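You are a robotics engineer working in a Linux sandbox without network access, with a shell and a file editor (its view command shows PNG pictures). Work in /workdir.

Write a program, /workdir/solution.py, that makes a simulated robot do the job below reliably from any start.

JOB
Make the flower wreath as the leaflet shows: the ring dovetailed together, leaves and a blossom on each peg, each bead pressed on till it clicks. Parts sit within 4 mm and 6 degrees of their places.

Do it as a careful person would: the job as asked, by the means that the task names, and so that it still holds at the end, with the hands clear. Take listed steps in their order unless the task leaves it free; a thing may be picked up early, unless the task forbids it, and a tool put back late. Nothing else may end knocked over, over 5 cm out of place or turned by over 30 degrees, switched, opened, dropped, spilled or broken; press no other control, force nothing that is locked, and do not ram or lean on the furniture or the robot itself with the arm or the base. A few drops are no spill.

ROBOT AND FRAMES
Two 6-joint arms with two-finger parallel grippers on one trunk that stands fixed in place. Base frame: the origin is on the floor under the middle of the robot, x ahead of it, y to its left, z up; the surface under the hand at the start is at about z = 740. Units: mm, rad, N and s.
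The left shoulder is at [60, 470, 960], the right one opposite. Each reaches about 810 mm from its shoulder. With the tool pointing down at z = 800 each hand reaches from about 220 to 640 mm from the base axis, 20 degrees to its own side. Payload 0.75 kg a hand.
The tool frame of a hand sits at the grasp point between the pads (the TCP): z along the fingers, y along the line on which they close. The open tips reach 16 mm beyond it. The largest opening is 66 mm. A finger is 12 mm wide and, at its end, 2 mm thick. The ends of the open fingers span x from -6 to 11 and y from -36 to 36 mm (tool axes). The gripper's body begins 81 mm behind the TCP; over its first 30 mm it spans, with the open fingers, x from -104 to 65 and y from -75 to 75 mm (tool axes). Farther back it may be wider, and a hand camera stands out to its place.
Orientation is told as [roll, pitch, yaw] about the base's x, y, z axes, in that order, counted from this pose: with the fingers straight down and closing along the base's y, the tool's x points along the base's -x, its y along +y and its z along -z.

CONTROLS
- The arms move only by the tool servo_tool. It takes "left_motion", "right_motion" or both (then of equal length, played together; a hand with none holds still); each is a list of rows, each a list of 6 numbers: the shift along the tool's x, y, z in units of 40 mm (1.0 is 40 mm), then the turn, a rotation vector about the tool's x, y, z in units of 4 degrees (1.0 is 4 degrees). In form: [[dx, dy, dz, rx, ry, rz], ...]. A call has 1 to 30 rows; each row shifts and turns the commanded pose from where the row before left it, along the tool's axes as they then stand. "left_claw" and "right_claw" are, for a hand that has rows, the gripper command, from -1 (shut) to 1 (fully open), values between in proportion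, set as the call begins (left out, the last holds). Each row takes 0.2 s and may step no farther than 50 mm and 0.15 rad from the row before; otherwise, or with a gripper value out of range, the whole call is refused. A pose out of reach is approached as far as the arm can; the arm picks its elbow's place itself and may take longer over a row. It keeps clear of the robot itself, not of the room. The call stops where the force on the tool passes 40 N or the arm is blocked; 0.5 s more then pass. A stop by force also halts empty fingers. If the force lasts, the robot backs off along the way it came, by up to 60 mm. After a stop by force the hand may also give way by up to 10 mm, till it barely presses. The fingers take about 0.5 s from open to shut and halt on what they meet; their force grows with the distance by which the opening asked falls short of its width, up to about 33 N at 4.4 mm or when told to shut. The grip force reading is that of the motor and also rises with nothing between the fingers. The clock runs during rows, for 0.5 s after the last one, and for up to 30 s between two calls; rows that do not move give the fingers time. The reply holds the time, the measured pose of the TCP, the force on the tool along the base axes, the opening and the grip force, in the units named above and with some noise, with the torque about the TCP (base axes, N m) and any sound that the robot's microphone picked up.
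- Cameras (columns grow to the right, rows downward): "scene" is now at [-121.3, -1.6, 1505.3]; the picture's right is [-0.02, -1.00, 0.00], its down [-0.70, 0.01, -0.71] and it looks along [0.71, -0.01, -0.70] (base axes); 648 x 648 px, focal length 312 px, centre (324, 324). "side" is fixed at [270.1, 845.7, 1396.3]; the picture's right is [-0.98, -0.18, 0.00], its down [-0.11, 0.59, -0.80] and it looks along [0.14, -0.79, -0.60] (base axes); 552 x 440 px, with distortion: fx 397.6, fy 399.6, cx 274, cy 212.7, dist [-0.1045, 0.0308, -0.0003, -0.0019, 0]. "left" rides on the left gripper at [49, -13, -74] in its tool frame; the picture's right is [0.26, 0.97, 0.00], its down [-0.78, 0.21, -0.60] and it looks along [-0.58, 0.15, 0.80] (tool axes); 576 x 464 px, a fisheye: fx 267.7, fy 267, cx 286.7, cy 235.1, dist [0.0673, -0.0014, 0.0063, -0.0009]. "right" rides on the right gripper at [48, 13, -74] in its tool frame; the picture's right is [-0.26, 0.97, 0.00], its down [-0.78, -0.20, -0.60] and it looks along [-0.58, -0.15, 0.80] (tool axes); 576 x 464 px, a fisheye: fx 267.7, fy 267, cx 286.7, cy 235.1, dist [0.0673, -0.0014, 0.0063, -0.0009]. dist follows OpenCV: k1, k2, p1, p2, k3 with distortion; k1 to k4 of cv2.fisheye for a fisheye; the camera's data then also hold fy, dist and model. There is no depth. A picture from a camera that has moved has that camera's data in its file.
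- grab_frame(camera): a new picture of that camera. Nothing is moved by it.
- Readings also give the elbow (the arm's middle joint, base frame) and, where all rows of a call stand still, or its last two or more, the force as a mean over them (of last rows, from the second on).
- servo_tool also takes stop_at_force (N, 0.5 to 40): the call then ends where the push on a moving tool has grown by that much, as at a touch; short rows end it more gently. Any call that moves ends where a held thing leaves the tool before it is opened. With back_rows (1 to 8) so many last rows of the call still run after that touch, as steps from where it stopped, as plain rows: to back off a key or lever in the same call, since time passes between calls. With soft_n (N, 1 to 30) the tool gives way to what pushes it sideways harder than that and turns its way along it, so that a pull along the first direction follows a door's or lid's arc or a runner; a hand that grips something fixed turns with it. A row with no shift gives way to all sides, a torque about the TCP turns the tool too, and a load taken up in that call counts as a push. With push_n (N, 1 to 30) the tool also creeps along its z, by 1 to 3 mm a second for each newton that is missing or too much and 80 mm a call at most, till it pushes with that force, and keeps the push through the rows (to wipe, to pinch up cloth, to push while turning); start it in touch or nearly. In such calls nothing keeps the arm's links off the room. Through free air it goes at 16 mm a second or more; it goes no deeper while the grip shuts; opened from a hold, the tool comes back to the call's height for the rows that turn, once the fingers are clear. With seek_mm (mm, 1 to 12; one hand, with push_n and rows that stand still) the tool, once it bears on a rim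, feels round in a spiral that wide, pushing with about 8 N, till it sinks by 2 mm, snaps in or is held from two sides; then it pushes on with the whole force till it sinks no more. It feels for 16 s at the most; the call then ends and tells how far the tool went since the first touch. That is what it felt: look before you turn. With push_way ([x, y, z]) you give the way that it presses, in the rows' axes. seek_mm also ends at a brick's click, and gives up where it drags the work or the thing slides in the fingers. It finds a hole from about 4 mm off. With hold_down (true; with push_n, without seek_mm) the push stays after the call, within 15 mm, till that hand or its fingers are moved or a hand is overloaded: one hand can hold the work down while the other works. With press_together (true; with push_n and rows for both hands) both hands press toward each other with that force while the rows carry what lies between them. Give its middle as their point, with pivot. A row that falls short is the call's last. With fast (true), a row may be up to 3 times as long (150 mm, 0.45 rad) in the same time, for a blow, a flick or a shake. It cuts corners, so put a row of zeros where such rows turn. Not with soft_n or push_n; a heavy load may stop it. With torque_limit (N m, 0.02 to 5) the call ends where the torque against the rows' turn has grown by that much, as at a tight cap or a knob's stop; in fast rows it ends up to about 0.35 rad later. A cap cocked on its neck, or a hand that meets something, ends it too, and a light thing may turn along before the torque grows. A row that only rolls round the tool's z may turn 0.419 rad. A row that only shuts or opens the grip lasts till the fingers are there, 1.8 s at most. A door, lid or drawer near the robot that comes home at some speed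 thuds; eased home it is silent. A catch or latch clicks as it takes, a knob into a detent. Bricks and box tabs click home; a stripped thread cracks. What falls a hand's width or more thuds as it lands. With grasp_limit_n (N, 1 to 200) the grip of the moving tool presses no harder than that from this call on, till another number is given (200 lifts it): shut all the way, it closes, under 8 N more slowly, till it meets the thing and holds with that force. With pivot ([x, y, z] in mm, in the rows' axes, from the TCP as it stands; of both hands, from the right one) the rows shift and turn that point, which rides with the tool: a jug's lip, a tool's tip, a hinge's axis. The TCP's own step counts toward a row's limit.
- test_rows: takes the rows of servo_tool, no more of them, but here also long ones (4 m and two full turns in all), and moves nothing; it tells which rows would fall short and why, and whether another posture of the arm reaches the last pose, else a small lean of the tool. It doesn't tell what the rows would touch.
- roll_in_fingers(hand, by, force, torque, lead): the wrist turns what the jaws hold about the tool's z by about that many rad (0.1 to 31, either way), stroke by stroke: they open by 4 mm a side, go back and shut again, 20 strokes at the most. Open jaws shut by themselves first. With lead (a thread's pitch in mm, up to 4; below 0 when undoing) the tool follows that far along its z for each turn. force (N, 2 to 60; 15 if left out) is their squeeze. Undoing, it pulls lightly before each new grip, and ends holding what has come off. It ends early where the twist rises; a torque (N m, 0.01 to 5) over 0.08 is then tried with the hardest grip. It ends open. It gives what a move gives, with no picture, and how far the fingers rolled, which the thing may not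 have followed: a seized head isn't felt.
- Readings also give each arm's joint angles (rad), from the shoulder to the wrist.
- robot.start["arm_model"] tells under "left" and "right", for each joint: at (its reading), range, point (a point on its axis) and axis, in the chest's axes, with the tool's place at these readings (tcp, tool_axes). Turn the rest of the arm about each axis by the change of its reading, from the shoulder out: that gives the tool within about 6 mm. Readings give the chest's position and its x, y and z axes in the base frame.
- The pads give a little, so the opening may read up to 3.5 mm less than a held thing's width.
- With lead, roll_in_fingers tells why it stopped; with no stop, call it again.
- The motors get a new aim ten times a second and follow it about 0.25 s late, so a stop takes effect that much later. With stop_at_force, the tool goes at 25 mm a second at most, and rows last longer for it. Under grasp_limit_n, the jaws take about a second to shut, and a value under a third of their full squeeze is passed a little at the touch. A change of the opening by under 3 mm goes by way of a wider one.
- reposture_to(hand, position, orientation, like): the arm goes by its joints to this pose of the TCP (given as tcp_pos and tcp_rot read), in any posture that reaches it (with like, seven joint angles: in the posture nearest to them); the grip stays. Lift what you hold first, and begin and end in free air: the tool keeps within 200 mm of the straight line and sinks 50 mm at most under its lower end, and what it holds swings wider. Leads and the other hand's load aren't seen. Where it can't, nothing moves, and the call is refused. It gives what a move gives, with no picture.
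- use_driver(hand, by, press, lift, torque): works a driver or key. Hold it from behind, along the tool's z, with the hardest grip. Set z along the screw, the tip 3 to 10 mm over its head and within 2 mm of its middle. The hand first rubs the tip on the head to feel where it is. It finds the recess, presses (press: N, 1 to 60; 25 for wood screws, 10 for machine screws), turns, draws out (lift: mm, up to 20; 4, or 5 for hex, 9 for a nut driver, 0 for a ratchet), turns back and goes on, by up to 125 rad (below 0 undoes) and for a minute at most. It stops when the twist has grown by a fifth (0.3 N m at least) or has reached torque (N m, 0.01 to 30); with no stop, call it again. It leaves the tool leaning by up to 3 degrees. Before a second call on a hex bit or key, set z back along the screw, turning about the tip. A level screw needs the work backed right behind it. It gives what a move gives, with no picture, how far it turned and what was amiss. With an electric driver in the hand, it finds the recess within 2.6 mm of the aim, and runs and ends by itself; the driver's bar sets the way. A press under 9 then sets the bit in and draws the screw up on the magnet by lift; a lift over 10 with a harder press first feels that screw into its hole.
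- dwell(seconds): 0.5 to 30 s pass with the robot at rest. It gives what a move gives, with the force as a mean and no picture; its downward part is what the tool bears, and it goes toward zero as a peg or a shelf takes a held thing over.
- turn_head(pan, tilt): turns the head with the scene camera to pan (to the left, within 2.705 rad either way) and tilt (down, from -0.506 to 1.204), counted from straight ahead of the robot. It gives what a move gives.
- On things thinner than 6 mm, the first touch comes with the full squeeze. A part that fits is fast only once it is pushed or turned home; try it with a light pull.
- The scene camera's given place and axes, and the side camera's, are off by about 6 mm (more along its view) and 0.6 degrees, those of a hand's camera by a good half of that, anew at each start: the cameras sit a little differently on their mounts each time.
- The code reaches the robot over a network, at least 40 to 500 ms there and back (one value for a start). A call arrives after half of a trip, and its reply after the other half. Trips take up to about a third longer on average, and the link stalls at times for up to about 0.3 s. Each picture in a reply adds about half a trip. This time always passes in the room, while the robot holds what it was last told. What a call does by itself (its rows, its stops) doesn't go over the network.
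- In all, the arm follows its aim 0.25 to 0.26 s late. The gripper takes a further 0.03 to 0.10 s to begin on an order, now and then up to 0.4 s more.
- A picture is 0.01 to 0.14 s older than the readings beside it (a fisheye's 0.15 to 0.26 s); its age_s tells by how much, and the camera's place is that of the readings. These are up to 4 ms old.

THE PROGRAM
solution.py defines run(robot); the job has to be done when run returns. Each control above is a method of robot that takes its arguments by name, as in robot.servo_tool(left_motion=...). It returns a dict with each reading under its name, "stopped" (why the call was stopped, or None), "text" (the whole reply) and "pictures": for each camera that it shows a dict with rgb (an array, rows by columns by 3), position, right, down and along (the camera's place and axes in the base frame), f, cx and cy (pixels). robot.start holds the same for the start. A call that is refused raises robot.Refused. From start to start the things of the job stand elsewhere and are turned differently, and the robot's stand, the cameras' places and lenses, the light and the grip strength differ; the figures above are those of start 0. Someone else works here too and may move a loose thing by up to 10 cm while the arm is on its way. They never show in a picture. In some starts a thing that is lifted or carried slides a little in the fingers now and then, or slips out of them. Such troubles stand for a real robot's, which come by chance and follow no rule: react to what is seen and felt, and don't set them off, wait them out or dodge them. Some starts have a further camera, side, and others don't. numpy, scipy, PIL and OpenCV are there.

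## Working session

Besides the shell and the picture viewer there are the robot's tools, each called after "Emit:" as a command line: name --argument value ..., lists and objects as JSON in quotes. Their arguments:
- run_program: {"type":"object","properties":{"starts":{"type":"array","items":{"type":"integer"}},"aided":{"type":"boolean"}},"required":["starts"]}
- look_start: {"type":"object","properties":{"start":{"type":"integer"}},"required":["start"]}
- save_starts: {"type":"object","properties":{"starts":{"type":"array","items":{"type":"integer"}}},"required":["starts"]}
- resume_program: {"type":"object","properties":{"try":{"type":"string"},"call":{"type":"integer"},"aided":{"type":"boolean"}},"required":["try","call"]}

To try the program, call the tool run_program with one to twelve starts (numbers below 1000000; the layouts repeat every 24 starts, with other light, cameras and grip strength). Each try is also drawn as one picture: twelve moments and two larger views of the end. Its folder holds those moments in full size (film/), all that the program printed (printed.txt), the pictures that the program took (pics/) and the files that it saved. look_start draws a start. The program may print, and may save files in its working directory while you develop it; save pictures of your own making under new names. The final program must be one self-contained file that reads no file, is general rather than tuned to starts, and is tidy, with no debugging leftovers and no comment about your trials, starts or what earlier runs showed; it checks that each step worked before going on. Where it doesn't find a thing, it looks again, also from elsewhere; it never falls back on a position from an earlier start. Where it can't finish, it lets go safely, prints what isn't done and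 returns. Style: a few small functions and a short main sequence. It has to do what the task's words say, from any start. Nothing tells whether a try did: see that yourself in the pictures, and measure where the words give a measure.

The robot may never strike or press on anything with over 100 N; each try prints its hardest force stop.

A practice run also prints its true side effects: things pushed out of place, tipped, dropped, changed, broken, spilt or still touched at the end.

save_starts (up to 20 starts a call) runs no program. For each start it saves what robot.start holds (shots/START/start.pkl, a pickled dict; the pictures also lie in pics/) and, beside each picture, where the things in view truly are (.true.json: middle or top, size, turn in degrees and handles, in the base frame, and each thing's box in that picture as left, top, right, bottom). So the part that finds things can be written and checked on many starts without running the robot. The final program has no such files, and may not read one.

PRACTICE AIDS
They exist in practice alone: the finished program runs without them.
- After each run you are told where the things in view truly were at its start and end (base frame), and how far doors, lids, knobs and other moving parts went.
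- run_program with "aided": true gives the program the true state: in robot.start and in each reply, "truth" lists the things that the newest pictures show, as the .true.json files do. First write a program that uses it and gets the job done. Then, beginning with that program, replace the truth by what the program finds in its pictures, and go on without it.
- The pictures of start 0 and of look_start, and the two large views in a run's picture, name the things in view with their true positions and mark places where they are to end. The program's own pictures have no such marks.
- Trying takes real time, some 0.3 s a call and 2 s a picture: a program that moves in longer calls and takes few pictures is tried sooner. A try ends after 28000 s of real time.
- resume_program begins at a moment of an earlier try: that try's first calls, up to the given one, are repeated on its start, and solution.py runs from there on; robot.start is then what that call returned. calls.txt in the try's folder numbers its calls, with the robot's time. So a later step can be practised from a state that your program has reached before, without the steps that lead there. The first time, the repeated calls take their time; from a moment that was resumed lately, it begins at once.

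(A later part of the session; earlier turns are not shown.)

View /workdir/tmp/m.png

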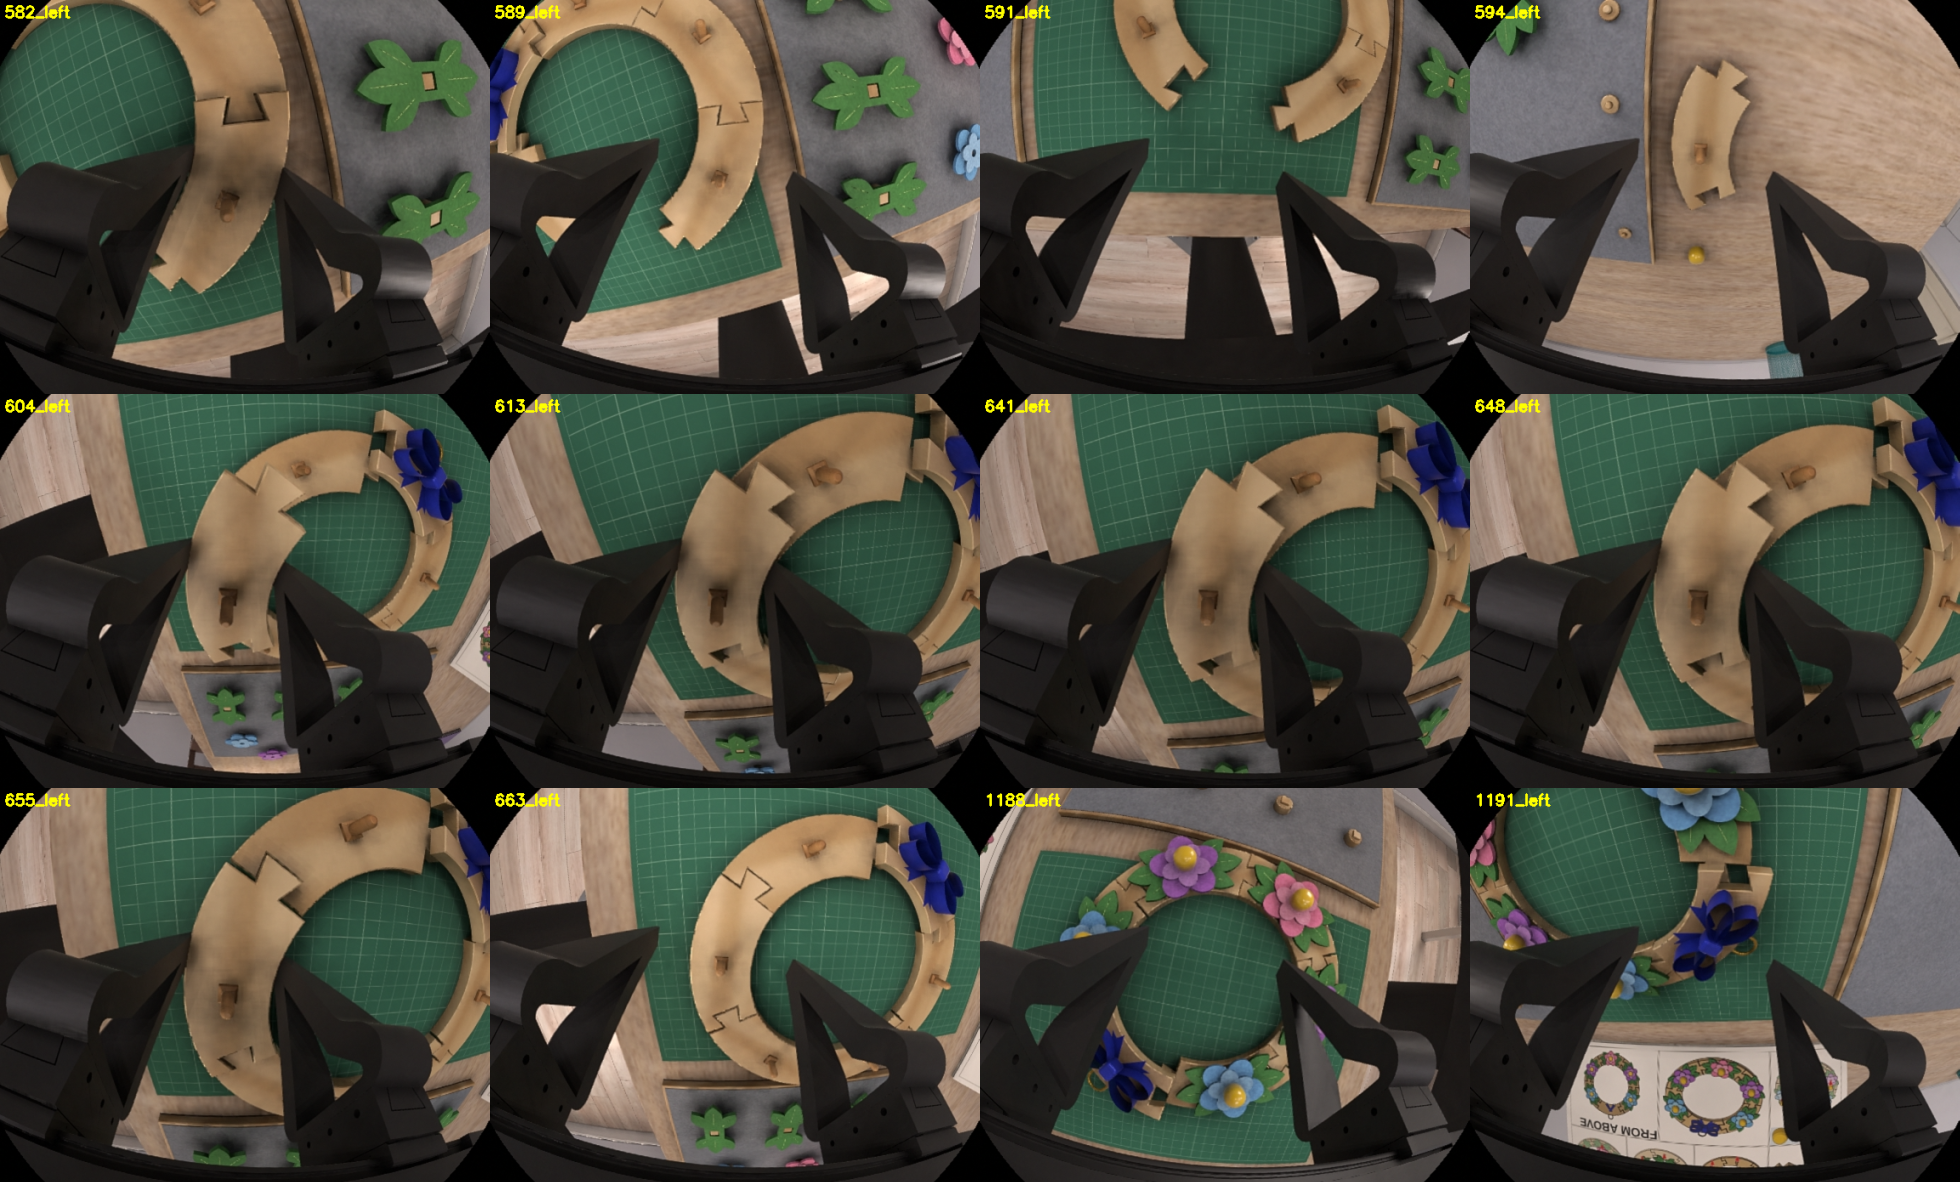

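```bash
cd /workdir && cat src/c_vision.py; cat dev/rp.py dev/fake.py dev/resume.py dev/mkres.py dev/build.py
```

```text
# ----------------------------------------------------------------------------- pictures

# Colours as (log red/green, log green/blue), counted from the grey of the trays' felt.
HUES = {"wood": (0.21, 0.38), "green": (-0.45, 0.59), "mat": (-0.45, 0.24),
        "blue": (-0.29, -0.19), "purple": (0.36, -0.39), "pink": (0.42, -0.12), "navy": (0, -0.8),
        "yellow": (0.13, 0.72), "table": (0.17, 0.23)}
GAMMA = 2.2


def chroma(rgb):
    """The colour without its brightness. Highlights, which a camera flattens, are stretched again."""
    levels = np.log(rgb + 4.0 + np.maximum(rgb - 200, 0) ** 2 / 50)
    return levels[..., :2] - levels[..., 1:]


def camera_pose(picture):
    """The camera's pose as the robot reads it."""
    u, _, v = np.linalg.svd(np.array([picture["right"], picture["down"], picture["along"]], float).T)
    T = pose(picture["position"])
    T[:3, :3] = u @ v
    return T


class View:
    """A picture with its lens, the pose it was taken from, its colour cast and its blind parts."""

    def __init__(self, picture, T, cast):
        self.rgb, self.T, self.cast = np.float32(picture["rgb"]), T, cast
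        self.focal = np.array([picture["f"], picture.get("fy", picture["f"])])
        self.centre = np.array([picture["cx"], picture["cy"]])
        self.fisheye = picture.get("model") == "fisheye"
        self.bend = np.r_[1, picture.get("dist", [])[:4 if self.fisheye else 2]][::-1]
        self.blind = cv2.dilate(np.uint8(cv2.blur(self.rgb.max(2), (5, 5)) < 5), np.ones((15, 15)))

    def pixels(self, points, T=None):
        """Where points show, given in the frame T or else in the base frame."""
        seen = apply(inv(self.T) if T is None else inv(self.T) @ T, points)
        off = np.hypot(seen[..., 0], seen[..., 1]) + 1e-9
        angle = np.arctan2(off, seen[..., 2])
        angle = angle if self.fisheye else np.tan(np.minimum(angle, 1.4))
        radius = angle * np.polyval(self.bend, np.minimum(angle, 1.5) ** 2)
        return seen[..., :2] * (radius / off)[..., None] * self.focal + self.centre

    def rays(self, pixels):
        """The sight lines through these pixels, along the base axes."""
        flat = (pixels - self.centre) / self.focal
        angle = radius = norm(flat, axis=-1, keepdims=True)
        for _ in range(10):
            angle = radius / np.polyval(self.bend, angle ** 2)
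        angle = angle if self.fisheye else np.arctan(angle)
        return np.concatenate([unit(flat) * np.sin(angle), np.cos(angle)], -1) @ self.T[:3, :3].T

    def shows(self, pixels):
        return sample(self.blind, pixels, 1) == 0

    def shown_share(self, solid, T):
        return self.shows(self.pixels(at_height(solid.rim, 0), T)).mean()

    def contrast(self, solid, poses):
        """For each pose of a board, how much more of its colour shows just within its rim than just outside."""
        inner, outer = (self.pixels(at_height(solid.rim[::4] * size, solid.high), poses) for size in (0.93, 1.07))
        within, outside = (self.likeness(sample(self.rgb, pixels), solid.hue) for pixels in (inner, outer))
        return ((within - outside) * self.shows(inner) * self.shows(outer)).sum(1)

    def likeness(self, rgb, hue):
        """How well colours match a hue, from 0 to 1. Glare cuts off the strongest channel and bleaches wood."""
        if hue == "black":
            return np.clip(1.2 - rgb.mean(-1) / 130, 0, 1)
        colour = chroma(rgb) - self.cast
        if hue == "felt":
            return np.clip(1.25 - norm(colour, axis=-1) / 0.25, 0, 1)
        a, b = np.array(HUES[hue]) / np.dot(HUES[hue], HUES[hue])
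        along, across = colour @ (a, b), colour @ (-b, a) * np.sign(b)
        if hue in ("wood", "blue", "pink"):
            across -= across.clip(0) * np.interp(rgb[..., 1], (190, 220), (0, 1))
        if hue == "wood":
            along += np.interp(rgb[..., 1], (235, 250), (0, 0.45))
        return np.clip(np.minimum(along - 1.5 * abs(across), 9 if hue == "yellow" else 5 - 2 * along), 0, 1)


def find_edges(view, solid, T, others, reach):
    """Seeks the solid's edges up to reach pixels from where they should show.

    others are (solid, pose) pairs that may hide it. Gives for each edge point that should show:
    the point, its normal, the pixel found, its weight (0 if none) and whether it must be found.
    """
    eye = view.T[:3, 3]
    points, normals, faint, side = solid.edges(lambda p: view.pixels(p, T), apply(inv(T), eye))
    places = view.pixels(points, T)
    if not len(points):
        return points, normals, places, side, faint
    visible = view.shows(places + 3 * normals) & view.shows(places - 3 * normals)
    if type(solid) is Plate:
        visible &= solid.crossings(points, apply(inv(T), eye))[0] > -0.4
    for other, where in others:
        local = apply(inv(where) @ T, points)
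        before, anywhere = other.crossings(local, apply(inv(where), eye))
        visible &= before > 0.8
        if other is solid is BOARD:
            visible &= (other.beside(local) > 8) | (abs(local - points)[:, 2] > 2.5)
        if other.hue == solid.hue:
            faint |= anywhere < 1.5
    points, normals, faint, side, places = (a[visible] for a in (points, normals, faint, side, places))
    if not len(points):
        return points, normals, places, side, faint
    run = np.arange(-reach - 2, reach + 2.1, 0.5)
    rgb = sample(view.rgb, places[:, None] + normals[:, None] * run[:, None])
    match, run = view.likeness(rgb, solid.hue), run[4:-4]
    light = rgb ** GAMMA
    change, contrast = rgb[:, 2:-6] - rgb[:, 6:-2], norm(light[:, 2:-6] - light[:, 6:-2], axis=-1)
    darker, paler = change.sum(-1) > 0, np.clip(5 * (match[:, :-8] - match[:, 8:]), 0, 1)
    on_wood = 0.25 * darker * (solid is BOARD) * (side[:, None] <= 1.5)
    right_way = np.where(faint[:, None], darker, np.maximum(paler, on_wood))
    near = abs(run) <= np.where((side > 3.5) & (reach < 6), side / 2, reach)[:, None]
    score = norm(change, axis=-1) * np.clip((2 + (solid is BOARD)) * match[:, :-8] - 0.5, 0, 1) * right_way * near
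    rows, peak = np.arange(len(points)), score.argmax(1)
    for _ in range(3):
        peak = peak.clip(1, len(run) - 2)
        a, b, c = (contrast[rows, peak + k] for k in (-1, 0, 1))
        offset = run[peak] + 0.25 * (c - a) / np.maximum(2 * b - a - c, abs(c - a) + 1e-6)
        peak += np.argmax([a, b, c], 0) - 1
    found = (score.max(1) > 8) & (b >= a) & (b >= c)
    weight = found * np.where(faint, 0.3, 1) / (1 + (side * (side <= 3.5)) ** 2)
    return points, normals, places + normals * offset[:, None], weight, ~faint


class Fit:
    """The pose near T in which the solids best match the picture's edges.

    prior is T's covariance and guess a better pose to begin with. share is the part of the
    outline that was found again; (weight, pull) is the measurement in information form.
    """

    def __init__(self, view, solids, T, prior, others=(), guess=None):
        self.step = np.zeros(6) if guess is None else step_to(T, guess)
        scale, size = view.focal[0] / norm(T[:3, 3] - view.T[:3, 3]), abs(solids[0].outline).max()
        doubt = 3 * scale * np.sqrt(prior[0, 0] + prior[1, 1] + prior[5, 5] * size ** 2 / 2)
        first = min(doubt, max(8, size / 8) * scale) if guess is None else min(7, max(3, size / 16) * scale)
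        for reach in [r for r in (16, 11, 7, 5) if r <= first] + [3, 2]:
            now = stepped(T, self.step)
            edges = [find_edges(view, s, now, [(o, now) for o in solids if o is not s] + list(others), reach)
                     for s in solids if s.hue]
            points, normals, found, trust, needed = (np.concatenate(column) for column in zip(*edges))
            self.hits = self.share = self.merit = 0
            if (trust > 0).sum() < 8:
                return
            for _ in range(3):
                miss = self.improve(view, T, prior, points, normals, found, trust, reach)
        self.T = stepped(T, self.step)
        hit = (trust > 0) & (abs(miss) < 1.1)
        columns = points[:, :2] @ (1, 1j)
        self.hits, self.share = int(hit.sum()), np.isin(columns[needed], columns[hit]).sum() / max(needed.sum(), 1)
        self.merit = self.hits * self.share

    def improve(self, view, T, prior, points, normals, found, trust, reach):
        """One robust Gauss-Newton step. Gives each edge's miss in pixels."""
        nudges = np.vstack([np.zeros(3), 0.01 * np.eye(3)])[:, None]
        misses = ((view.pixels(points + nudges, stepped(T, self.step)) - found) * normals).sum(-1)
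        miss, slope = misses[0], (misses[1:] - misses[0]).T / 0.01
        J = np.c_[slope, np.cross(points, slope)]
        trust = trust / (1 + (4 * miss / reach) ** 2)
        trust = trust / ((0.15 * reach) ** 2 * max(1, trust.sum() / 25))
        self.weight = (J.T * trust) @ J
        self.pull = self.weight @ self.step - J.T @ (trust * miss)
        self.step = solve(self.weight + inv(prior), self.pull)
        return miss


def best_fit(view, solids, T, prior, others, guesses, thorough=False):
    """The best fit from any guess. With thorough, a segment that fits poorly is also tried slid and tipped."""
    fit = max((Fit(view, solids, T, prior, others, guess) for guess in guesses), key=lambda fit: fit.merit)
    for _ in range(2):
        if not (thorough and solids[0] is BOARD and 0.3 < fit.share < 0.8):
            break
        away = pose(5 * unit((fit.T - view.T)[:3, 3] * (1, 1, 0)))
        guesses = [shift @ fit.T @ change for shift in (pose(), away)
                   for change in (pose(), round_ring(0.09), round_ring(-0.09), about("y", 0.2), about("y", -0.2))]
        fit = max([fit] + [Fit(view, solids, T, prior, others, guess) for guess in guesses], key=lambda fit: fit.merit)
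    return fit


def in_sight(points, eye, others):
    """Which of the points none of the other solids hides."""
    misses = [other.crossings(apply(inv(where), points), apply(inv(where), eye))[0] for other, where in others]
    return (np.reshape(misses, (-1, len(points))) > 2).all(0)


def find_seam(view, T, others):
    """How far round the ring the dark seam at a segment's socket shows from where it should; None if unclear."""
    ends = BOARD.beside(apply(round_ring(-pi / 3), at_height(BOARD.rim, 0))) < 1
    ends &= abs(norm(BOARD.rim - HUB[:2], axis=1) - RING) < 19.5
    slides = np.arange(-20, 20.1, 0.4)
    poses = T @ np.array([round_ring(slide / RING) for slide in slides])
    lines = np.array([apply(poses, at_height(BOARD.widened(out)[ends], BOARD.high)) for out in (-1.2, 0.3, 1.8)])
    pixels, eye = view.pixels(lines), view.T[:3, 3]
    clear = view.shows(pixels[1]) & (norm(lines[1] - eye, axis=-1) < 200)
    clear &= in_sight(lines[1].reshape(-1, 3), eye, others if clear.any() else ()).reshape(clear.shape)
    left, middle, right = (np.log(sample(view.rgb, line).sum(-1) + 15) for line in pixels)
    scores = ((np.minimum(left, right) - middle).clip(-0.1, 0.3) * clear).sum(1) / (clear.sum(1) + 14)
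    best = slides[scores.argmax()]
    if scores.max() > max(0.06, 2 * scores[abs(slides - best) > 3].max()):
        return np.average(slides, weights=(scores - 0.6 * scores.max()).clip(0))
    return None


def bead_misfits(view, at):
    """For each way that a bead can lie, how badly its outline and its dark bore match the picture."""
    ways, run = polar(1, np.arange(48) * pi / 24), np.arange(5.5, 12.5, 0.1)
    scale, centre = view.focal[0] / norm(at - view.T[:3, 3]), view.pixels(at[None])[0]
    yellow = sample(view.rgb, centre + scale * ways[:, None] * run[:, None]) @ (0.5, 0.5, -1)
    fall = -gaussian_filter(yellow, (0, 1), order=(0, 1), mode="nearest")
    rough = median_filter(gaussian_filter(fall, 1, mode=("wrap", "nearest")).argmax(1), 5, mode="wrap")
    edge = (fall * (abs(run - run[rough, None]) < 0.6)).argmax(1)
    lies = pose(at) @ BEAD_LIES
    outlines = (view.pixels(apply(lies, BEAD.points)) - centre) / scale
    misses = ((ways * run[edge, None]) @ ways.T).max(0) - (outlines @ ways.T).max(1)
    shifts = misses @ ways / 24
    circles = (apply(lies, at_height(disc(radius), z)) for radius, z in ((1.8, -6.3), (5.6, -7)))
    bore, rim = (sample(view.rgb, view.pixels(circle) + scale * shifts[:, None])[..., 0] for circle in circles)
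    brightness = bore.mean(1) / (np.percentile(rim, 30, axis=1) + 1e-3)
    facing = np.clip(3 * lies[:, :3, 2] @ unit(at - view.T[:3, 3]) - 0.5, 0, 1)
    return (misses - shifts @ ways.T).std(1) + facing * np.clip(brightness - 0.85, -0.3, 0.15)


def shows_back(view, T, hue):
    """Whether a blossom at T lacks its paler inner petals; None if too little of it shows."""
    angles = np.arange(5)[:, None] * 2 * pi / 5 + (-0.12, 0, 0.12)
    pixels = view.pixels(np.array([at_height(polar(radius, angles.ravel() + turn), z)
                                   for radius, turn, z in ((21, 0, 3), (13, pi / 5, 6))]), T)
    rgb = sample(view.rgb, pixels) + 4
    clear = (view.shows(pixels) & (view.likeness(rgb, hue) > 0.3)).all(0)
    outer, inner = rgb.min(-1) / rgb.max(-1)
    return bool(np.median((inner / outer)[clear]) < 1.07) if clear.sum() > 10 else None


def slopes_of(image, blur):
    return np.dstack(np.gradient(cv2.GaussianBlur(np.float32(image), (0, 0), blur)))


def search(view, kind, low, high, z, count):
    """The count best places for a thing that lies flat at height z, between the corners low and high.

    Gives (score, pose) pairs, best first. The score is the share of the outline where its colour ends.
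    """
    solid = SHAPES[kind][0]
    cell = 2 if solid is BOARD else 1.5 if kind in SETS else 4
    half = int((norm(solid.outline, axis=1).max() + 8) / cell)
    axes = [np.arange(a - half * cell, b + (half + 1) * cell, cell) for a, b in zip(low, high)]
    pixels = view.pixels(at_height(np.stack(np.meshgrid(*axes), -1), z + solid.high * (kind != "bead")))
    rgb, shown = sample(view.rgb, pixels), view.shows(pixels)
    match = view.likeness(rgb, solid.hue)
    slopes = slopes_of(match, 1)
    inside = np.clip(2.5 * cv2.dilate(match, np.ones((5, 5))) - 0.5, 0, 1)
    slopes *= (inside * cv2.erode(np.uint8(shown), None) / (norm(slopes, axis=-1) + 0.02))[..., None]
    if kind not in SETS:
        yaws = radians(np.arange(-12.5, 13, 2.5))
    else:
        yaws = [0] if kind == "bead" else np.arange(0, 2 * pi / SYMMETRY.get(kind, 1), radians(7.5))
    best, turn = -np.inf, 0.0
    for yaw in yaws:
        stamp = np.zeros((2 * half + 1,) * 2, np.float32)
        outline = apply(about("z", yaw), at_height(solid.outline, 0))[:, :2]
        stamp = slopes_of(cv2.fillPoly(stamp, [np.int32((outline / cell + half) * 16)], 1, shift=4), 0.7)
        score = cv2.matchTemplate(slopes, stamp / norm(stamp, axis=-1).sum(), cv2.TM_CCORR)
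        best, turn = np.maximum(best, score), np.where(score > best, yaw, turn)
    if solid is BOARD:
        ribbon = cv2.dilate(np.float32(view.likeness(rgb, "navy") > 0.3) * shown, np.ones((4, 4)))
        best *= (cv2.GaussianBlur(ribbon, (0, 0), 15 / cell)[half:-half, half:-half] > 0.08) == (kind == "bow")
< truncated lines 269-420 >
...UaA6HlFKUKEsBSwaFlGghiUMwYAAAAAAAAABhAAAAAAAAAGIAAAAAAAAAYwAAAAAAAABkAAAAAAAAAGUAAAAAAAAAlHSUYmhtfZQoaCdoYGgoSwBoKUsAaCpLAGgriWgsiWgtiWguXZRoMGgyaDVDCK1H4XoUnkdAlIaUUpR1dJQojARwaW5rlGgJaAxLAIWUaA6HlFKUKEsBSwRLBIaUaBaJQ4B4pJaz117vv9WviFuuQ8m/K68eG0GCDr8YRa8DVCR5QBgXb2OuQ8k/Y+Lqstde77/aP5dYg1sRv/24EwfVXDhALweF8YAOB79eT/1K4gYUv4wF6v3//+8/7AOrlLaoh0AAAAAAAAAAAAAAAAAAAAAAAAAAAAAAAAAAAAAAAADwP5R0lGJOaAloDEsAhZRoDoeUUpQoSwFLBoWUaCGJQzBmAAAAAAAAAGcAAAAAAAAAaAAAAAAAAABpAAAAAAAAAGoAAAAAAAAAawAAAAAAAACUdJRiaG19lChoJ2iYaChLAGgpSwBoKksAaCuJaCyJaC2JaC5dlGgwaDJoNUMIAgAAAAAAPECUhpRSlHV0lCiMB3NlZ21lbnSUaAloDEsAhZRoDoeUUpQoSwFLBEsEhpRoFolDgMLGNdET5t+/T8DR2u696z8a9FDqdbhcP5lq2I/CF3lA2dugG/C9678UIiWsGubfv1XPr8hP60Q/p9ttuhz6N0C2OU+g9mFXPxOUThOFr1O/7uS5Wfz/7z9iZByC0TWHQAAAAAAAAAAAAAAAAAAAAAAAAAAAAAAAAAAAAAAAAPA/lHSUYk5oCWgMSwCFlGgOh5RSlChLAUsGhZRoIYlDMGwAAAAAAAAAbQAAAAAAAABuAAAAAAAAAG8AAAAAAAAAcAAAAAAAAABxAAAAAAAAAJR0lGJobX2UKGgnaKtoKEsAaCloMmgTjAJpOJSJiIeUUpQoSwNoF05OTkr/////Sv////9LAHSUYkMIAAAAAAAAAACUhpRSlGgqSwBoK4loLIloLYloLl2UaDBoMmg1Qwj6aSDkFMJPQJSGlFKUdXSUKIwGcHVycGxllGgJaAxLAIWUaA6HlFKUKEsBSwRLBIaUaBaJQ4DPhlKOrmHtvydlNsT3Wtm/Gj7t8SIcCD+K6r9QmAN/QIrZI8X3Wtk/oFG0jq5h7b9jWoOw/FDnPt/4DjM6+TdAHBKawubTAz8cWAD0zc79PgAvZv///+8/eN0uRuSoh0AAAAAAAAAAAAAAAAAAAAAAAAAAAAAAAAAAAAAAAADwP5R0lGJOaAloDEsAhZRoDoeUUpQoSwFLBoWUaCGJQzByAAAAAAAAAHMAAAAAAAAAdAAAAAAAAAB1AAAAAAAAAHYAAAAAAAAAdwAAAAAAAACUdJRiaG19lChoJ2jFaChLAGgpaDJou0MIAQAAAAAAAACUhpRSlGgqSwBoK4loLIloLYloLl2UaDBoMmg1QwgCAAAAAAA8QJSGlFKUdXSUKGhgaAloDEsAhZRoDoeUUpQoSwFLBEsEhpRoFolDgHgBs40Thus/Hf1TfrZS4L8YQ/tgTBBGPz9d9H0F/35A/hYxKbdS4D+rZZd7E4brP7xB82JlUTy/SRTyUerAN0DKahp9f4I3v278sxbYbkc/tvItVP//7z/Clx1y1omHQAAAAAAAAAAAAAAAAAAAAAAAAAAAAAAAAAAAAAAAAPA/lHSUYk5oCWgMSwCFlGgOh5RSlChLAUsGhZRoIYlDMHgAAAAAAAAAeQAAAAAAAAB6AAAAAAAAAHsAAAAAAAAAfAAAAAAAAAB9AAAAAAAAAJR0lGJobX2UKGgnaGBoKEsAaClLAGgqSwBoK4loLIloLYloLl2UaDBoMmg1QwitR+F6FJ5HQJSGlFKUdXSUKIwEYmx1ZZRoCWgMSwCFlGgOh5RSlChLAUsESwSGlGgWiUOApa58gae75T+4orXm3nznv/NzyX2yxhU/r/d3r5gSeUA1djnc3nznP12tgGOnu+U/I5v8VnzgNb8APP17BI1nQAlKuy9juCg/7BhabY7aMj9XODzg///vP+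QDGOlHqIdAAAAAAAAAAAAAAAAAAAAAAAAAAAAAAAAAAAAAAAAA8D+UdJRiTmgJaAxLAIWUaA6HlFKUKEsBSwaFlGghiUMwfgAAAAAAAAB/AAAAAAAAAIAAAAAAAAAAgQAAAAAAAACCAAAAAAAAAIMAAAAAAAAAlHSUYmhtfZQoaCdo7WgoSwFoKUsAaCpLAGgriWgsiWgtiWguXZRoMGgyaDVDCAIAAAAAADxAlIaUUpR1dJQojANib3eUaAloDEsAhZRoDoeUUpQoSwFLBEsEhpRoFolDgHzZbe/Ycd8/fZcI+gHf679x/rC6hMJmv7UK71GK/X5Aqshb/vHe6z9/SNBR+HHfPy0OOFXbQW6/8g6XLCe0Z0CmSz71lsRyP6mx1gDi00O/s07smen/7z/gLjkQljWHQAAAAAAAAAAAAAAAAAAAAAAAAAAAAAAAAAAAAAAAAPA/lHSUYk5oCWgMSwCFlGgOh5RSlChLAUsGhZRoIYlDMIQAAAAAAAAAhQAAAAAAAACGAAAAAAAAAIcAAAAAAAAAiAAAAAAAAACJAAAAAAAAAJR0lGJobX2UKGgnagABAABoKEsAaClLAGgqSwBoK4loLIloLYloLl2UaDBoMmg1Qwj6aSDkFMJPQJSGlFKUdXSUKGjtaAloDEsAhZRoDoeUUpQoSwFLBEsEhpRoFolDgHdW8MxU5Ow/dIohKN6/s7+fYJ7BSBHbv6ao9C4gHH5A2aqmoh2v2T/apFc/EiHgP6gp0Aoceeg/79YEPtOZKUBCCPCP6LvDPzTtgWcAh+u/NeQo00sb3z/5prU95pGJQAAAAAAAAAAAAAAAAAAAAAAAAAAAAAAAAAAAAAAAAPA/lHSUYk5oCWgMSwCFlGgOh5RSlChLAUsGhZRoIYlDMIoAAAAAAAAAiwAAAAAAAACMAAAAAAAAAI0AAAAAAAAAjgAAAAAAAACPAAAAAAAAAJR0lGJobX2UKGgnaO1oKEsBaClLAWgqSwBoK4loLIloLYloLl2UaDBoMmg1QwgCAAAAAAA8QJSGlFKUdXSUKGiraAloDEsAhZRoDoeUUpQoSwFLBEsEhpRoFolDgDvMDJJ7AeA/Hf8XZJ216z/NGLVHxKtWvy8kwweK/35AdXLe6XC167+iP0BCdwHgP4J0DhScIXo/nYqo1MaMN0Bpp0tSZXZ5P5xQ7GlLU2C/jfVlUNP/7z9GylA9RTaHQAAAAAAAAAAAAAAAAAAAAAAAAAAAAAAAAAAAAAAAAPA/lHSUYk5oCWgMSwCFlGgOh5RSlChLAUsGhZRoIYlDMJYAAAAAAAAAlwAAAAAAAACYAAAAAAAAAJkAAAAAAAAAmgAAAAAAAACbAAAAAAAAAJR0lGJobX2UKGgnaKtoKEsAaCloMmi7QwgAAAAAAAAAAJSGlFKUaCpLAGgriWgsiWgtiWguXZRoMGgyaDVDCPppIOQUwk9AlIaUUpR1dJQojARiZWFklGgJaAxLAIWUaA6HlFKUKEsBSwRLBIaUaBaJQ4A9OC612P/vP3+kwHoSani/7Y9PMpTXVr9dfcu3PIRyQKLcg1MXa3g/ZJaYOtr/7z9YRHKrsLxGP6Zwj9CYkndAeBR4WSDGVj+quuBCTQJHv9+G/nT9/+8/DoGL9LdVh0AAAAAAAAAAAAAAAAAAAAAAAAAAAAAAAAAAAAAAAADwP5R0lGJOaAloDEsAhZRoDoeUUpQoSwFLBoWUaCGJQzCcAAAAAAAAAJ0AAAAAAAAAngAAAAAAAACfAAAAAAAAAKAAAAAAAAAAoQAAAAAAAACUdJRiaG19lChoJ2o6AQAAaChLAGgpSwBoKksAaCuJaCyJaC2JaC5dlGgwaDJoNUMIAAAAAAAAIECUhpRSlHV0lChoYGgJaAxLAIWUaA6HlFKUKEsBSwRLBIaUaBaJQ4AXE9SZNLfrvztoc2d5/d+/9QDkG3SiTL9px7HaXCF5QFQf8gd8/d8/hNeVCzS367+B9T4Tmk5JvwelEvVhOTdAePLwa2hNOL8YaMaEpx1SvwhK55L+/+8/amUQoH6Kh0AAAAAAAAAAAAAAAAAAAAAAAAAAAAAAAAAAAAAAAADwP5R0lGJOaAloDEsAhZRoDoeUUpQoSwFLBoWUaCGJQzCiAAAAAAAAAKMAAAAAAAAApAAAAAAAAAClAAAAAAAAAKYAAAAAAAAApwAAAAAAAACUdJRiaG19lChoJ2hgaChLAGgpSwBoKksAaCuJaCyJaC2JaC5dlGgwaDJoNUMIrUfhehSeR0CUhpRSlHV0lChqOgEAAGgJaAxLAIWUaA6HlFKUKEsBSwRLBIaUaBaJQ4DRzqI+2v/vP4XjN1gPdHe/KF8AhjVmXb9X5ftrj2SDQMLFr7WydXc/mRGE0Nz/7z8oLyQ2e2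ZMP5t9Dj1qt3ZA9/fpiERRXT+Ut3YVkLxMv/jMCdb7/+8/EHwYAYaoh0AAAAAAAAAAAAAAAAAAAAAAAAAAAAAAAAAAAAAAAADwP5R0lGJOaAloDEsAhZRoDoeUUpQoSwFLBoWUaCGJQzCuAAAAAAAAAK8AAAAAAAAAsAAAAAAAAACxAAAAAAAAALIAAAAAAAAAswAAAAAAAACUdJRiaG19lChoJ2o6AQAAaChLAGgpSwBoKksAaCuJaCyJaC2JaC5dlGgwaDJoNUMIAAAAAAAAIECUhpRSlHV0lChqOgEAAGgJaAxLAIWUaA6HlFKUKEsBSwRLBIaUaBaJQ4CilfMI1//vPw3I0CB/sne/2halprRgY7+SsUQsvNaDQOZLJU9EtHc/OGRcW9z/7z/bFT1KzS5HP6NpsDJyZmxACGkulwlYYz8ZCi32hKFHv1OdpZv5/+8/lgtg5fxyh0AAAAAAAAAAAAAAAAAAAAAAAAAAAAAAAAAAAAAAAADwP5R0lGJOaAloDEsAhZRoDoeUUpQoSwFLBoWUaCGJQzC0AAAAAAAAALUAAAAAAAAAtgAAAAAAAAC3AAAAAAAAALgAAAAAAAAAuQAAAAAAAACUdJRiaG19lChoJ2o6AQAAaChLAGgpSwBoKksAaCuJaCyJaC2JaC5dlGgwaDJoNUMIAAAAAAAAIECUhpRSlHV0lChqOgEAAGgJaAxLAIWUaA6HlFKUKEsBSwRLBIaUaBaJQ4D/cEA+tf/vPydQV/rQSoG/o4TUW+HUx769PhfmWb52QEIh3uDMSoE/QXEdVa//7z+cZAryN3Njv88iB1WWvoJAjwYeB/P/9z4sHgmh/XJjP1tBxhb6/+8/X7Xx1+VZh0AAAAAAAAAAAAAAAAAAAAAAAAAAAAAAAAAAAAAAAADwP5R0lGJOaAloDEsAhZRoDoeUUpQoSwFLBoWUaCGJQzC6AAAAAAAAALsAAAAAAAAAvAAAAAAAAAC9AAAAAAAAAL4AAAAAAAAAvwAAAAAAAACUdJRiaG19lChoJ2o6AQAAaChLAGgpSwBoKksAaCuJaCyJaC2JaC5dlGgwaDJoNUMIAAAAAAAAIECUhpRSlHV0lChqOgEAAGgJaAxLAIWUaA6HlFKUKEsBSwRLBIaUaBaJQ4A0XtPlqf/vP2hTgUM3VoK/gIpjj9PbVj/FbiOekLWFQHj4ttzXWII/H4L3Cp7/7z/KMYEVXLhtvynU71u7YYBA2hBIYU9TVr/XmCxZQtJtP0JuUCjw/+8/d91Ng+Rch0AAAAAAAAAAAAAAAAAAAAAAAAAAAAAAAAAAAAAAAADwP5R0lGJOaAloDEsAhZRoDoeUUpQoSwFLBoWUaCGJQzDAAAAAAAAAAMEAAAAAAAAAwgAAAAAAAADDAAAAAAAAAMQAAAAAAAAAxQAAAAAAAACUdJRiaG19lChoJ2o6AQAAaChLAGgpSwBoKksAaCuJaCyJaC2JaC5dlGgwaDJoNUMIAAAAAAAAIECUhpRSlHV0lChoq2gJaAxLAIWUaA6HlFKUKEsBSwRLBIaUaBaJQ4DZAz6BhP/vv0tXgZgzHYY/TKv5jybFUb8ShQ1+OBd2QGa2GtyHHIa/+WR3T4T/779cfzG39k9TvxMHoHxoZlpA6EwJRUT6Ub96inqljh5TvxNWQU/9/+8/RE7x1Sc3h0AAAAAAAAAAAAAAAAAAAAAAAAAAAAAAAAAAAAAAAADwP5R0lGJOaAloDEsAhZRoDoeUUpQoSwFLBoWUaCGJQzDGAAAAAAAAAMcAAAAAAAAAyAAAAAAAAADJAAAAAAAAAMoAAAAAAAAAywAAAAAAAACUdJRiaG19lChoJ2iraChLAGgpaDJou0MIAAAAAAAAAACUhpRSlGgqSwBoK4loLIloLYloLl2UaDBoMmg1Qwj6aSDkFMJPQJSGlFKUdXSUKGiraAloDEsAhZRoDoeUUpQoSwFLBEsEhpRoFolDgMQ0xqrA+t+//SSiaf6367+N28cdSU40P8DWDqHBCXlA1CsWmfy36z+tNCl+wPrfv2urjbiy9VS/47/LjsqYZ0B33OwXMbFUPzD9RQW4TTi/iADrLv7/7z9CkXEk8TSHQAAAAAAAAAAAAAAAAAAAAAAAAAAAAAAAAAAAAAAAAPA/lHSUYk5oCWgMSwCFlGgOh5RSlChLAUsGhZRoIYlDMMwAAAAAAAAAzQAAAAAAAADOAAAAAAAAAM8AAAAAAAAA0AAAAAAAAADRAAAAAAAAAJR0lGJobX2UKGgnaKtoKEsAaCloMmi7QwgAAAAAAAAAAJSGlFKUaCpLAGgriWgsiWgtiWguXZRoMGgyaDVDCPppIOQUwk9AlIaUUpR1dJQoaKtoCWgMSwCFlGgOh5RSlChLAUsESwSGlGgWiU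OADXA1Van/7z9L7y+YalKAP54elxXI6nG/OfrEjBj+gEB5zT6hhlOAv+bqRSK9/+8/d/mlWqiTPr/7yGtRcGZaQLT5GoC85nE/l/C10S9uQD+/Miy16//vPx4FmvzSNIdAAAAAAAAAAAAAAAAAAAAAAAAAAAAAAAAAAAAAAAAA8D+UdJRiTmgJaAxLAIWUaA6HlFKUKEsBSwaFlGghiUMw0gAAAAAAAADTAAAAAAAAANQAAAAAAAAA1QAAAAAAAADWAAAAAAAAANcAAAAAAAAAlHSUYmhtfZQoaCdoq2goSwBoKWgyaLtDCAAAAAAAAAAAlIaUUpRoKksAaCuJaCyJaC2JaC5dlGgwaDJoNUMI+mkg5BTCT0CUhpRSlHV0lChoxWgJaAxLAIWUaA6HlFKUKEsBSwRLBIaUaBaJQ4BpXwRdTt7pPyVqHNEn1uI/Qm/w3Yw8a7+gbBmjuCR2QB/fHcuH1eK/AlCGa3Lc6T9QDF96iiWWv90KcTprTFpAEdJ9FO2RhL/F6oaXKOiTP6D6/d8J/u8/E0q3/aWph0AAAAAAAAAAAAAAAAAAAAAAAAAAAAAAAAAAAAAAAADwP5R0lGJOaAloDEsAhZRoDoeUUpQoSwFLBoWUaCGJQzDYAAAAAAAAANkAAAAAAAAA2gAAAAAAAADbAAAAAAAAANwAAAAAAAAA3QAAAAAAAACUdJRiaG19lChoJ2jFaChLAGgpaDJou0MIAAAAAAAAAACUhpRSlGgqSwBoK4loLIloLYloLl2UaDBoMmg1QwgCAAAAAAA8QJSGlFKUdXSUKIwHbGVhZmxldJRoCWgMSwCFlGgOh5RSlChLAUsESwSGlGgWiUOApBUYtNPg3z8CgcK41k+2P1evocR7m+u/KkvsXlO2iEADgcK41k+mv6IVGLTT4O8/O/WB85hSsz+SjZM3Nk1YQKpMWOh6tus/AAAAAAAAAAABAAAAAADgPzvvCAE7L4tAAAAAAAAAAAAAAAAAAAAAAAAAAAAAAAAAAAAAAAAA8D+UdJRiTk6MCGZpeHR1cmVzlH2UKGgnavsBAABoKEsAaClLAGgqSwBoK4loLIloLYloLl2UaDBoMmg1Qwj4AkD5eGJwQJSGlFKUdXSUZYwEY2Ftc5RdlCh9lCiMBmVycm9yc5RoCWgMSwCFlGgOh5RSlChLAUsGhZRoFolDMGiWPKC3c/U/gBb+2xQg5D8Bg6kKK2MZQBPRqc7t2Fg/WuGo0z+mVL/skjquPtaCv5R0lGKMBGNhc3SUaAloDEsAhZRoDoeUUpQoSwFLAoWUaBOMAmY0lImIh5RSlChLA2gXTk5OSv////9K/////0sAdJRiiUMIALHuvEAGwr2UdJRijARyZWFklGgJaAxLAIWUaA6HlFKUKEsBSwRLBIaUaBaJQ4DSmQWtIVC5PyZFqjd4lN6/Cii3K6Hu6z+amZmZmdlbwMkR0dba1++/K7ISxDpRqL/O+Go1ozO2PwAAAAAAACNARid23rmn8z7+pD8y1hHsvwsArIgMu96/mpmZmZnrl0AAAAAAAAAAAAAAAAAAAAAAAAAAAAAAAAAAAAAAAADwP5R0lGKMBHNwYW6UaAloDEsAhZRoDoeUUpQoSwFLBoWUaCGJQzAAAAAAAAAAAAEAAAAAAAAAAgAAAAAAAAADAAAAAAAAAAQAAAAAAAAABQAAAAAAAACUdJRidX2UKIwEc2lkZZSMBGxlZnSUjARzaWdulEsBjAhzaG91bGRlcpRoCWgMSwCFlGgOh5RSlChLAUsESwSGlGgWiUOAAAAAAAAA8D8AAAAAAAAAAAAAAAAAAAAAAAAAAAAATkAAAAAAAAAAAAAAAAAAAPA/AAAAAAAAAAAAAAAAAGB9QAAAAAAAAAAAAAAAAAAAAAAAAAAAAADwPwAAAAAAAI5AAAAAAAAAAAAAAAAAAAAAAAAAAAAAAAAAAAAAAAAA8D+UdJRiagwCAABoCWgMSwCFlGgOh5RSlChLAUsehZRoFolD8N2XHFaf4ZY/HzPMcLTcjb8KBT7clrFhP3vZ1Dk9HZW/Tn1cEIdWjT/NwbDnNoOxP+rtOd+Zw3q9xBy1AU+gcD98fDq++KVyvxU89/BWMGI/dsdmbuIGS7927jnfmcN6vZHNY/UnTBTAnoMjDJ/5DEAvcZhyARPzv7jneU7kyWI/9XsC0gd+hT+9y4OoNkRAPzeyK5mQB+e/YiGZkVHpnj8q5fkmr97YP+Fe+2QXTm4/Zidyz2JSV7+9od0FYN1UPzDviG+ESUa/o+ct76o/9L4l3OdwBdxBP0a7xcZaCcE+Yky7J4CMnL5I/dbRD92xvpR0lGJqEwIAAGgJaAxLAIWUaA6HlFKUKEsBSwKFlGoaAgAAiUMIAOzEvEBZ9r2UdJRijA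ZwYXJrZWSUiYwLZ3Jhc3Bfd2lkdGiUaDJou0MIMgAAAAAAAACUhpRSlGolAgAAaAloDEsAhZRoDoeUUpQoSwFLHoWUaCGJQ/AGAAAAAAAAAAcAAAAAAAAACAAAAAAAAAAJAAAAAAAAAAoAAAAAAAAACwAAAAAAAAAMAAAAAAAAAA0AAAAAAAAADgAAAAAAAAAPAAAAAAAAABAAAAAAAAAAEQAAAAAAAAASAAAAAAAAABMAAAAAAAAAFAAAAAAAAAAVAAAAAAAAABYAAAAAAAAAFwAAAAAAAAAYAAAAAAAAABkAAAAAAAAAGgAAAAAAAAAbAAAAAAAAABwAAAAAAAAAHQAAAAAAAAAeAAAAAAAAAB8AAAAAAAAAIAAAAAAAAAAhAAAAAAAAACIAAAAAAAAAIwAAAAAAAACUdJRijAVtb3VudJRoCWgMSwCFlGgOh5RSlChLAUsESwSGlGgWiUOAV/LZiDKn0D8+k4t0bcnov8H/p5hccuK/WAVSmCZORUAsYzAhxuXuPwcvVGr39co/SDRVlDmPwz+AfvZ3TBAuwJ56xj7uCmk/GcrDUGUV47/n5xbKzK/pP7DXY1OWVVfAAAAAAAAAAAAAAAAAAAAAAAAAAAAAAAAAAAAAAAAA8D+UdJRijAtnaXZlbl9tb3VudJRoCWgMSwCFlGgOh5RSlChLAUsESwSGlGgWiUOA7S0LRyxy0D/qW3ohpM7ov/opvFw+d+K/cKTKFAeLRUAPtB+X5ezuPwlsfz8Sh8o/9cSCwalywz8AAs2G+N8nwOOQiByGn10/rsAyaFUY479u1XO2pa3pP2CSUVLzIVbAAAAAAAAAAAAAAAAAAAAAAAAAAAAAAAAAAAAAAAAA8D+UdJRijAFxlGgJaAxLAIWUaA6HlFKUKEsBSwaFlGgWiUMwPTqmFARp478gQuNamvrnP5UrnFBV8/Q/5P+wBVQg5b8WT6dogvPqPwXOzwJGRP2/lHSUYowHY29tbWFuZJRoCWgMSwCFlGgOh5RSlChLAUsGhZRoFolDMH5Snvg1WeO/4lp3ivNo5j+CYqLq4fD0P9eA0PxGN+W/PJclAfQC6z9zNEe5ElP9v5R0lGKMBHRyaW2UaAloDEsAhZRoDoeUUpQoSwFLAksGhpRoFolDYD7eYt5PhE8//1Xxk3K0bT8hpozD6JBkv5Hd6SytcoC/cIypwvVkYb/8pOGBPlVsP4ZrxsGmtUQ/zloheDdYdz9vxbYxXtJcvzU0xYiSzHO/CMUAl6LSVb+duO8P89lvP5R0lGKMB29wZW5pbmeUR0BQjMzMzMzNjAZtb3VudHOUXZQoaAloDEsAhZRoDoeUUpQoSwFLBEsEhpRoFolDgGNnBDc3o9A/hv2ThjzH6L+avC67M3biv3COHgSUVkVAIrIMbUnm7j8zqn6Q8PzKPylWWgCYeMM/AGHBuijmLcB+c8H0uJJvP23swuufF+O/B/x8hB2u6T/gWzV8tVdXwAAAAAAAAAAAAAAAAAAAAAAAAAAAAAAAAAAAAAAAAPA/lHSUYmgJaAxLAIWUaA6HlFKUKEsBSwRLBIaUaBaJQ4BX8tmIMqfQPz6Ti3Rtyei/wf+nmFxy4r9YBVKYJk5FQCxjMCHG5e4/By9Uavf1yj9INFWUOY/DP4B+9ndMEC7AnnrGPu4KaT8ZysNQZRXjv+fnFsrMr+k/sNdjU5ZVV8AAAAAAAAAAAAAAAAAAAAAAAAAAAAAAAAAAAAAAAADwP5R0lGJldX2UKGotAgAAjAVyaWdodJRqLwIAAEr/////ajACAABoCWgMSwCFlGgOh5RSlChLAUsESwSGlGgWiUOAAAAAAAAA8D8AAAAAAAAAAAAAAAAAAAAAAAAAAAAATkAAAAAAAAAAAAAAAAAAAPA/AAAAAAAAAAAAAAAAAGB9wAAAAAAAAAAAAAAAAAAAAAAAAAAAAADwPwAAAAAAAI5AAAAAAAAAAAAAAAAAAAAAAAAAAAAAAAAAAAAAAAAA8D+UdJRiagwCAABoCWgMSwCFlGgOh5RSlChLAUsehZRoFolD8J8RzQDY6HM/VCDplQFTRz/vRoQVFcd/v0MkBHXRUJw/kGfAj2Tsl7+s8ukiXOydv7gQVmQMBl49TiTLIC0FbD/E5fleE2wlP/+HvJl00nA/lDF8j+FCYr+fEFZkDAZePZhhCiA+ufM/eW0ps8fbAkA1z5vdfXsGwFvrxpBK2Vk/w1tOW7O8Rb/4OARRqg4lPxwiDibQC+q/vlT3bYU9oT++M4rKbk3Cv1yjoS7QliM/zZpTOyWOUT9TrbOTzTxDv1RDLTJyY5C/gGlMP5XRk78EXdBfPEycP4b4Yj1icAG/hrSQbRfUI78dc7R+eKsEv5R0lGJqEwIAAGgJaAxLAIWUaA6HlF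KUKEsBSwKFlGoaAgAAiUMIADdgvWB4772UdJRiakMCAACIakQCAABoMmi7QwgyAAAAAAAAAJSGlFKUaiUCAABoCWgMSwCFlGgOh5RSlChLAUsehZRoIYlD8CQAAAAAAAAAJQAAAAAAAAAmAAAAAAAAACcAAAAAAAAAKAAAAAAAAAApAAAAAAAAACoAAAAAAAAAKwAAAAAAAAAsAAAAAAAAAC0AAAAAAAAALgAAAAAAAAAvAAAAAAAAADAAAAAAAAAAMQAAAAAAAAAyAAAAAAAAADMAAAAAAAAANAAAAAAAAAA1AAAAAAAAADYAAAAAAAAANwAAAAAAAAA4AAAAAAAAADkAAAAAAAAAOgAAAAAAAAA7AAAAAAAAADwAAAAAAAAAPQAAAAAAAAA+AAAAAAAAAD8AAAAAAAAAQAAAAAAAAABBAAAAAAAAAJR0lGJqTgIAAGgJaAxLAIWUaA6HlFKUKEsBSwRLBIaUaBaJQ4A+rbvtrLbQv9D52c4Rzei/vK9fnvVp4r9IVP0ETNdIQHe4Tf+24+4/yw+DAkz0yr+AFvFhRcXDv8AsbFU+pC1AJk+BCjgCWL8Ep7wozxDjvy9Y0N89s+k/GEyJ32ccVsAAAAAAAAAAAAAAAAAAAAAAAAAAAAAAAAAAAAAAAADwP5R0lGJqVQIAAGgJaAxLAIWUaA6HlFKUKEsBSwRLBIaUaBaJQ4BsYzqkeWvQv6kgEIrdzOi/jkb5Ch574r/QEWepLXFGQGc5Qs7M7e4/gyyskh5byr9m/34vTpfDv8jdFeG+JCtAtQhe5a2CM79Hc4S4cB7jv/EBADkeqek/YEoifeY5VsAAAAAAAAAAAAAAAAAAAAAAAAAAAAAAAAAAAAAAAADwP5R0lGJqXAIAAGgJaAxLAIWUaA6HlFKUKEsBSwaFlGgWiUMwWXvjVo2I4L8alpgBSbTBvyfOXTJqlf4/W3afhOOXnb+m6mjVkXP2P4lKxB5Xwd6/lHSUYmpjAgAAaAloDEsAhZRoDoeUUpQoSwFLBoWUaBaJQzDARZbpkXXgv8DbLhzQ9MG/9R3aoAyP/j8fG1sCGWudv6TAem7XavY/eJBDkG+q3r+UdJRiamoCAABoCWgMSwCFlGgOh5RSlChLAUsCSwaGlGgWiUNgnQ6MtM1OQz8Cp9qR5Tx6P4Hi/EnFm3C/bjpeIrkJP786afbkoFZWPyfmc2J3x+i+jTux6jq8QD+I9dF8rwp5P6yD8mWu4mO/B4jbICivPD854DXV7XJSPzVuY7m2ojW/lHSUYmpxAgAAR0BQZmZmZmZmanICAABdlChoCWgMSwCFlGgOh5RSlChLAUsESwSGlGgWiUOAabExTLm50L9B54D5Xs3ovxpof4LcaOK/jE/bplzSSEBjiZ3kTuPuP6QiSsb87cq/0r7zAQDYw7+o06szhsAtQGvd/E2Qwky/ugzVbvkQ4791HHtPILPpP8CYqP88GlbAAAAAAAAAAAAAAAAAAAAAAAAAAAAAAAAAAAAAAAAA8D+UdJRiaAloDEsAhZRoDoeUUpQoSwFLBEsEhpRoFolDgD6tu+2sttC/0PnZzhHN6L+8r1+e9Wniv0hU/QRM10hAd7hN/7bj7j/LD4MCTPTKv4AW8WFFxcO/wCxsVT6kLUAmT4EKOAJYvwSnvCjPEOO/L1jQ3z2z6T8YTInfZxxWwAAAAAAAAAAAAAAAAAAAAAAAAAAAAAAAAAAAAAAAAPA/lHSUYmV1ZYwGbWlkZGxllGgJaAxLAIWUaA6HlFKUKEsBSwKFlGgWiUMQVfKK5Uvfe0DM23SRPktaQJR0lGKMBWV4dHJhlH2UjAZ3cmVhdGiUfZQoagABAABLAIaUjANibzCUaKtLBYaUjANzZTSUaKtLBIaUjANzZTGUaKtLA4aUjANzZTCUaKtLAoaUjANzZTKUaKtLAYaUjANzZTOUaGBLAYaUjANsZTCUaGBLAoaUjANsZTKUaGBLA4aUjANsZTSUaGBLBIaUjANsZTOUaGBLBYaUjANsZTGUaO1LAYaUjANibDCUaMVLAoaUjANwdTGUaJhLA4aUjANwaTCUaMVLBIaUjANwdTCUdXN1Lg==')));w.robot=robot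;_G.update(world=w,planned=1)
    for c in [w.head]+w.arms: c.robot=robot
    w.lost={thing(w,n) for n in ['bl1']}
    build(w);attempt(recover,w);attempt(make_way,w,None);report(w)
"""mkres.py RUN_S pic : writes dev/resume.py that starts from the world before that picture"""
from rp import *
import base64,inspect as I,rp
s=load(sys.argv[1])['by'][int(sys.argv[2])]
src=open('/workdir/dev/rp.py').read();src=src[src.index('def name('):src.index('def world(')]
open('/workdir/dev/resume.py','w').write('import zlib,base64\n'+src+'''
def _run(robot):
    w=restore(_pk.loads(base64.b64decode(%r)));w.robot=robot;_G.update(world=w,planned=1)
    for c in [w.head]+w.arms: c.robot=robot
    w.lost={thing(w,n) for n in %r}
    build(w);attempt(recover,w);attempt(make_way,w,None);report(w)
'''%(base64.b64encode(pickle.dumps(s['pre'])),sys.argv[3:]))
print('resume at call',s['call']-1)
import glob,sys
s='\n\n'.join(open(f).read() for f in sorted(glob.glob('/workdir/src/*.py')))
open('/workdir/dev/sol.py','w').write(s)
if len(sys.argv)>1:
    for f in sys.argv[1:]:
        if f!='final': s+='\n\n'+open('/workdir/dev/'+f).read()
    open('/workdir/solution.py','w').write(s)
```

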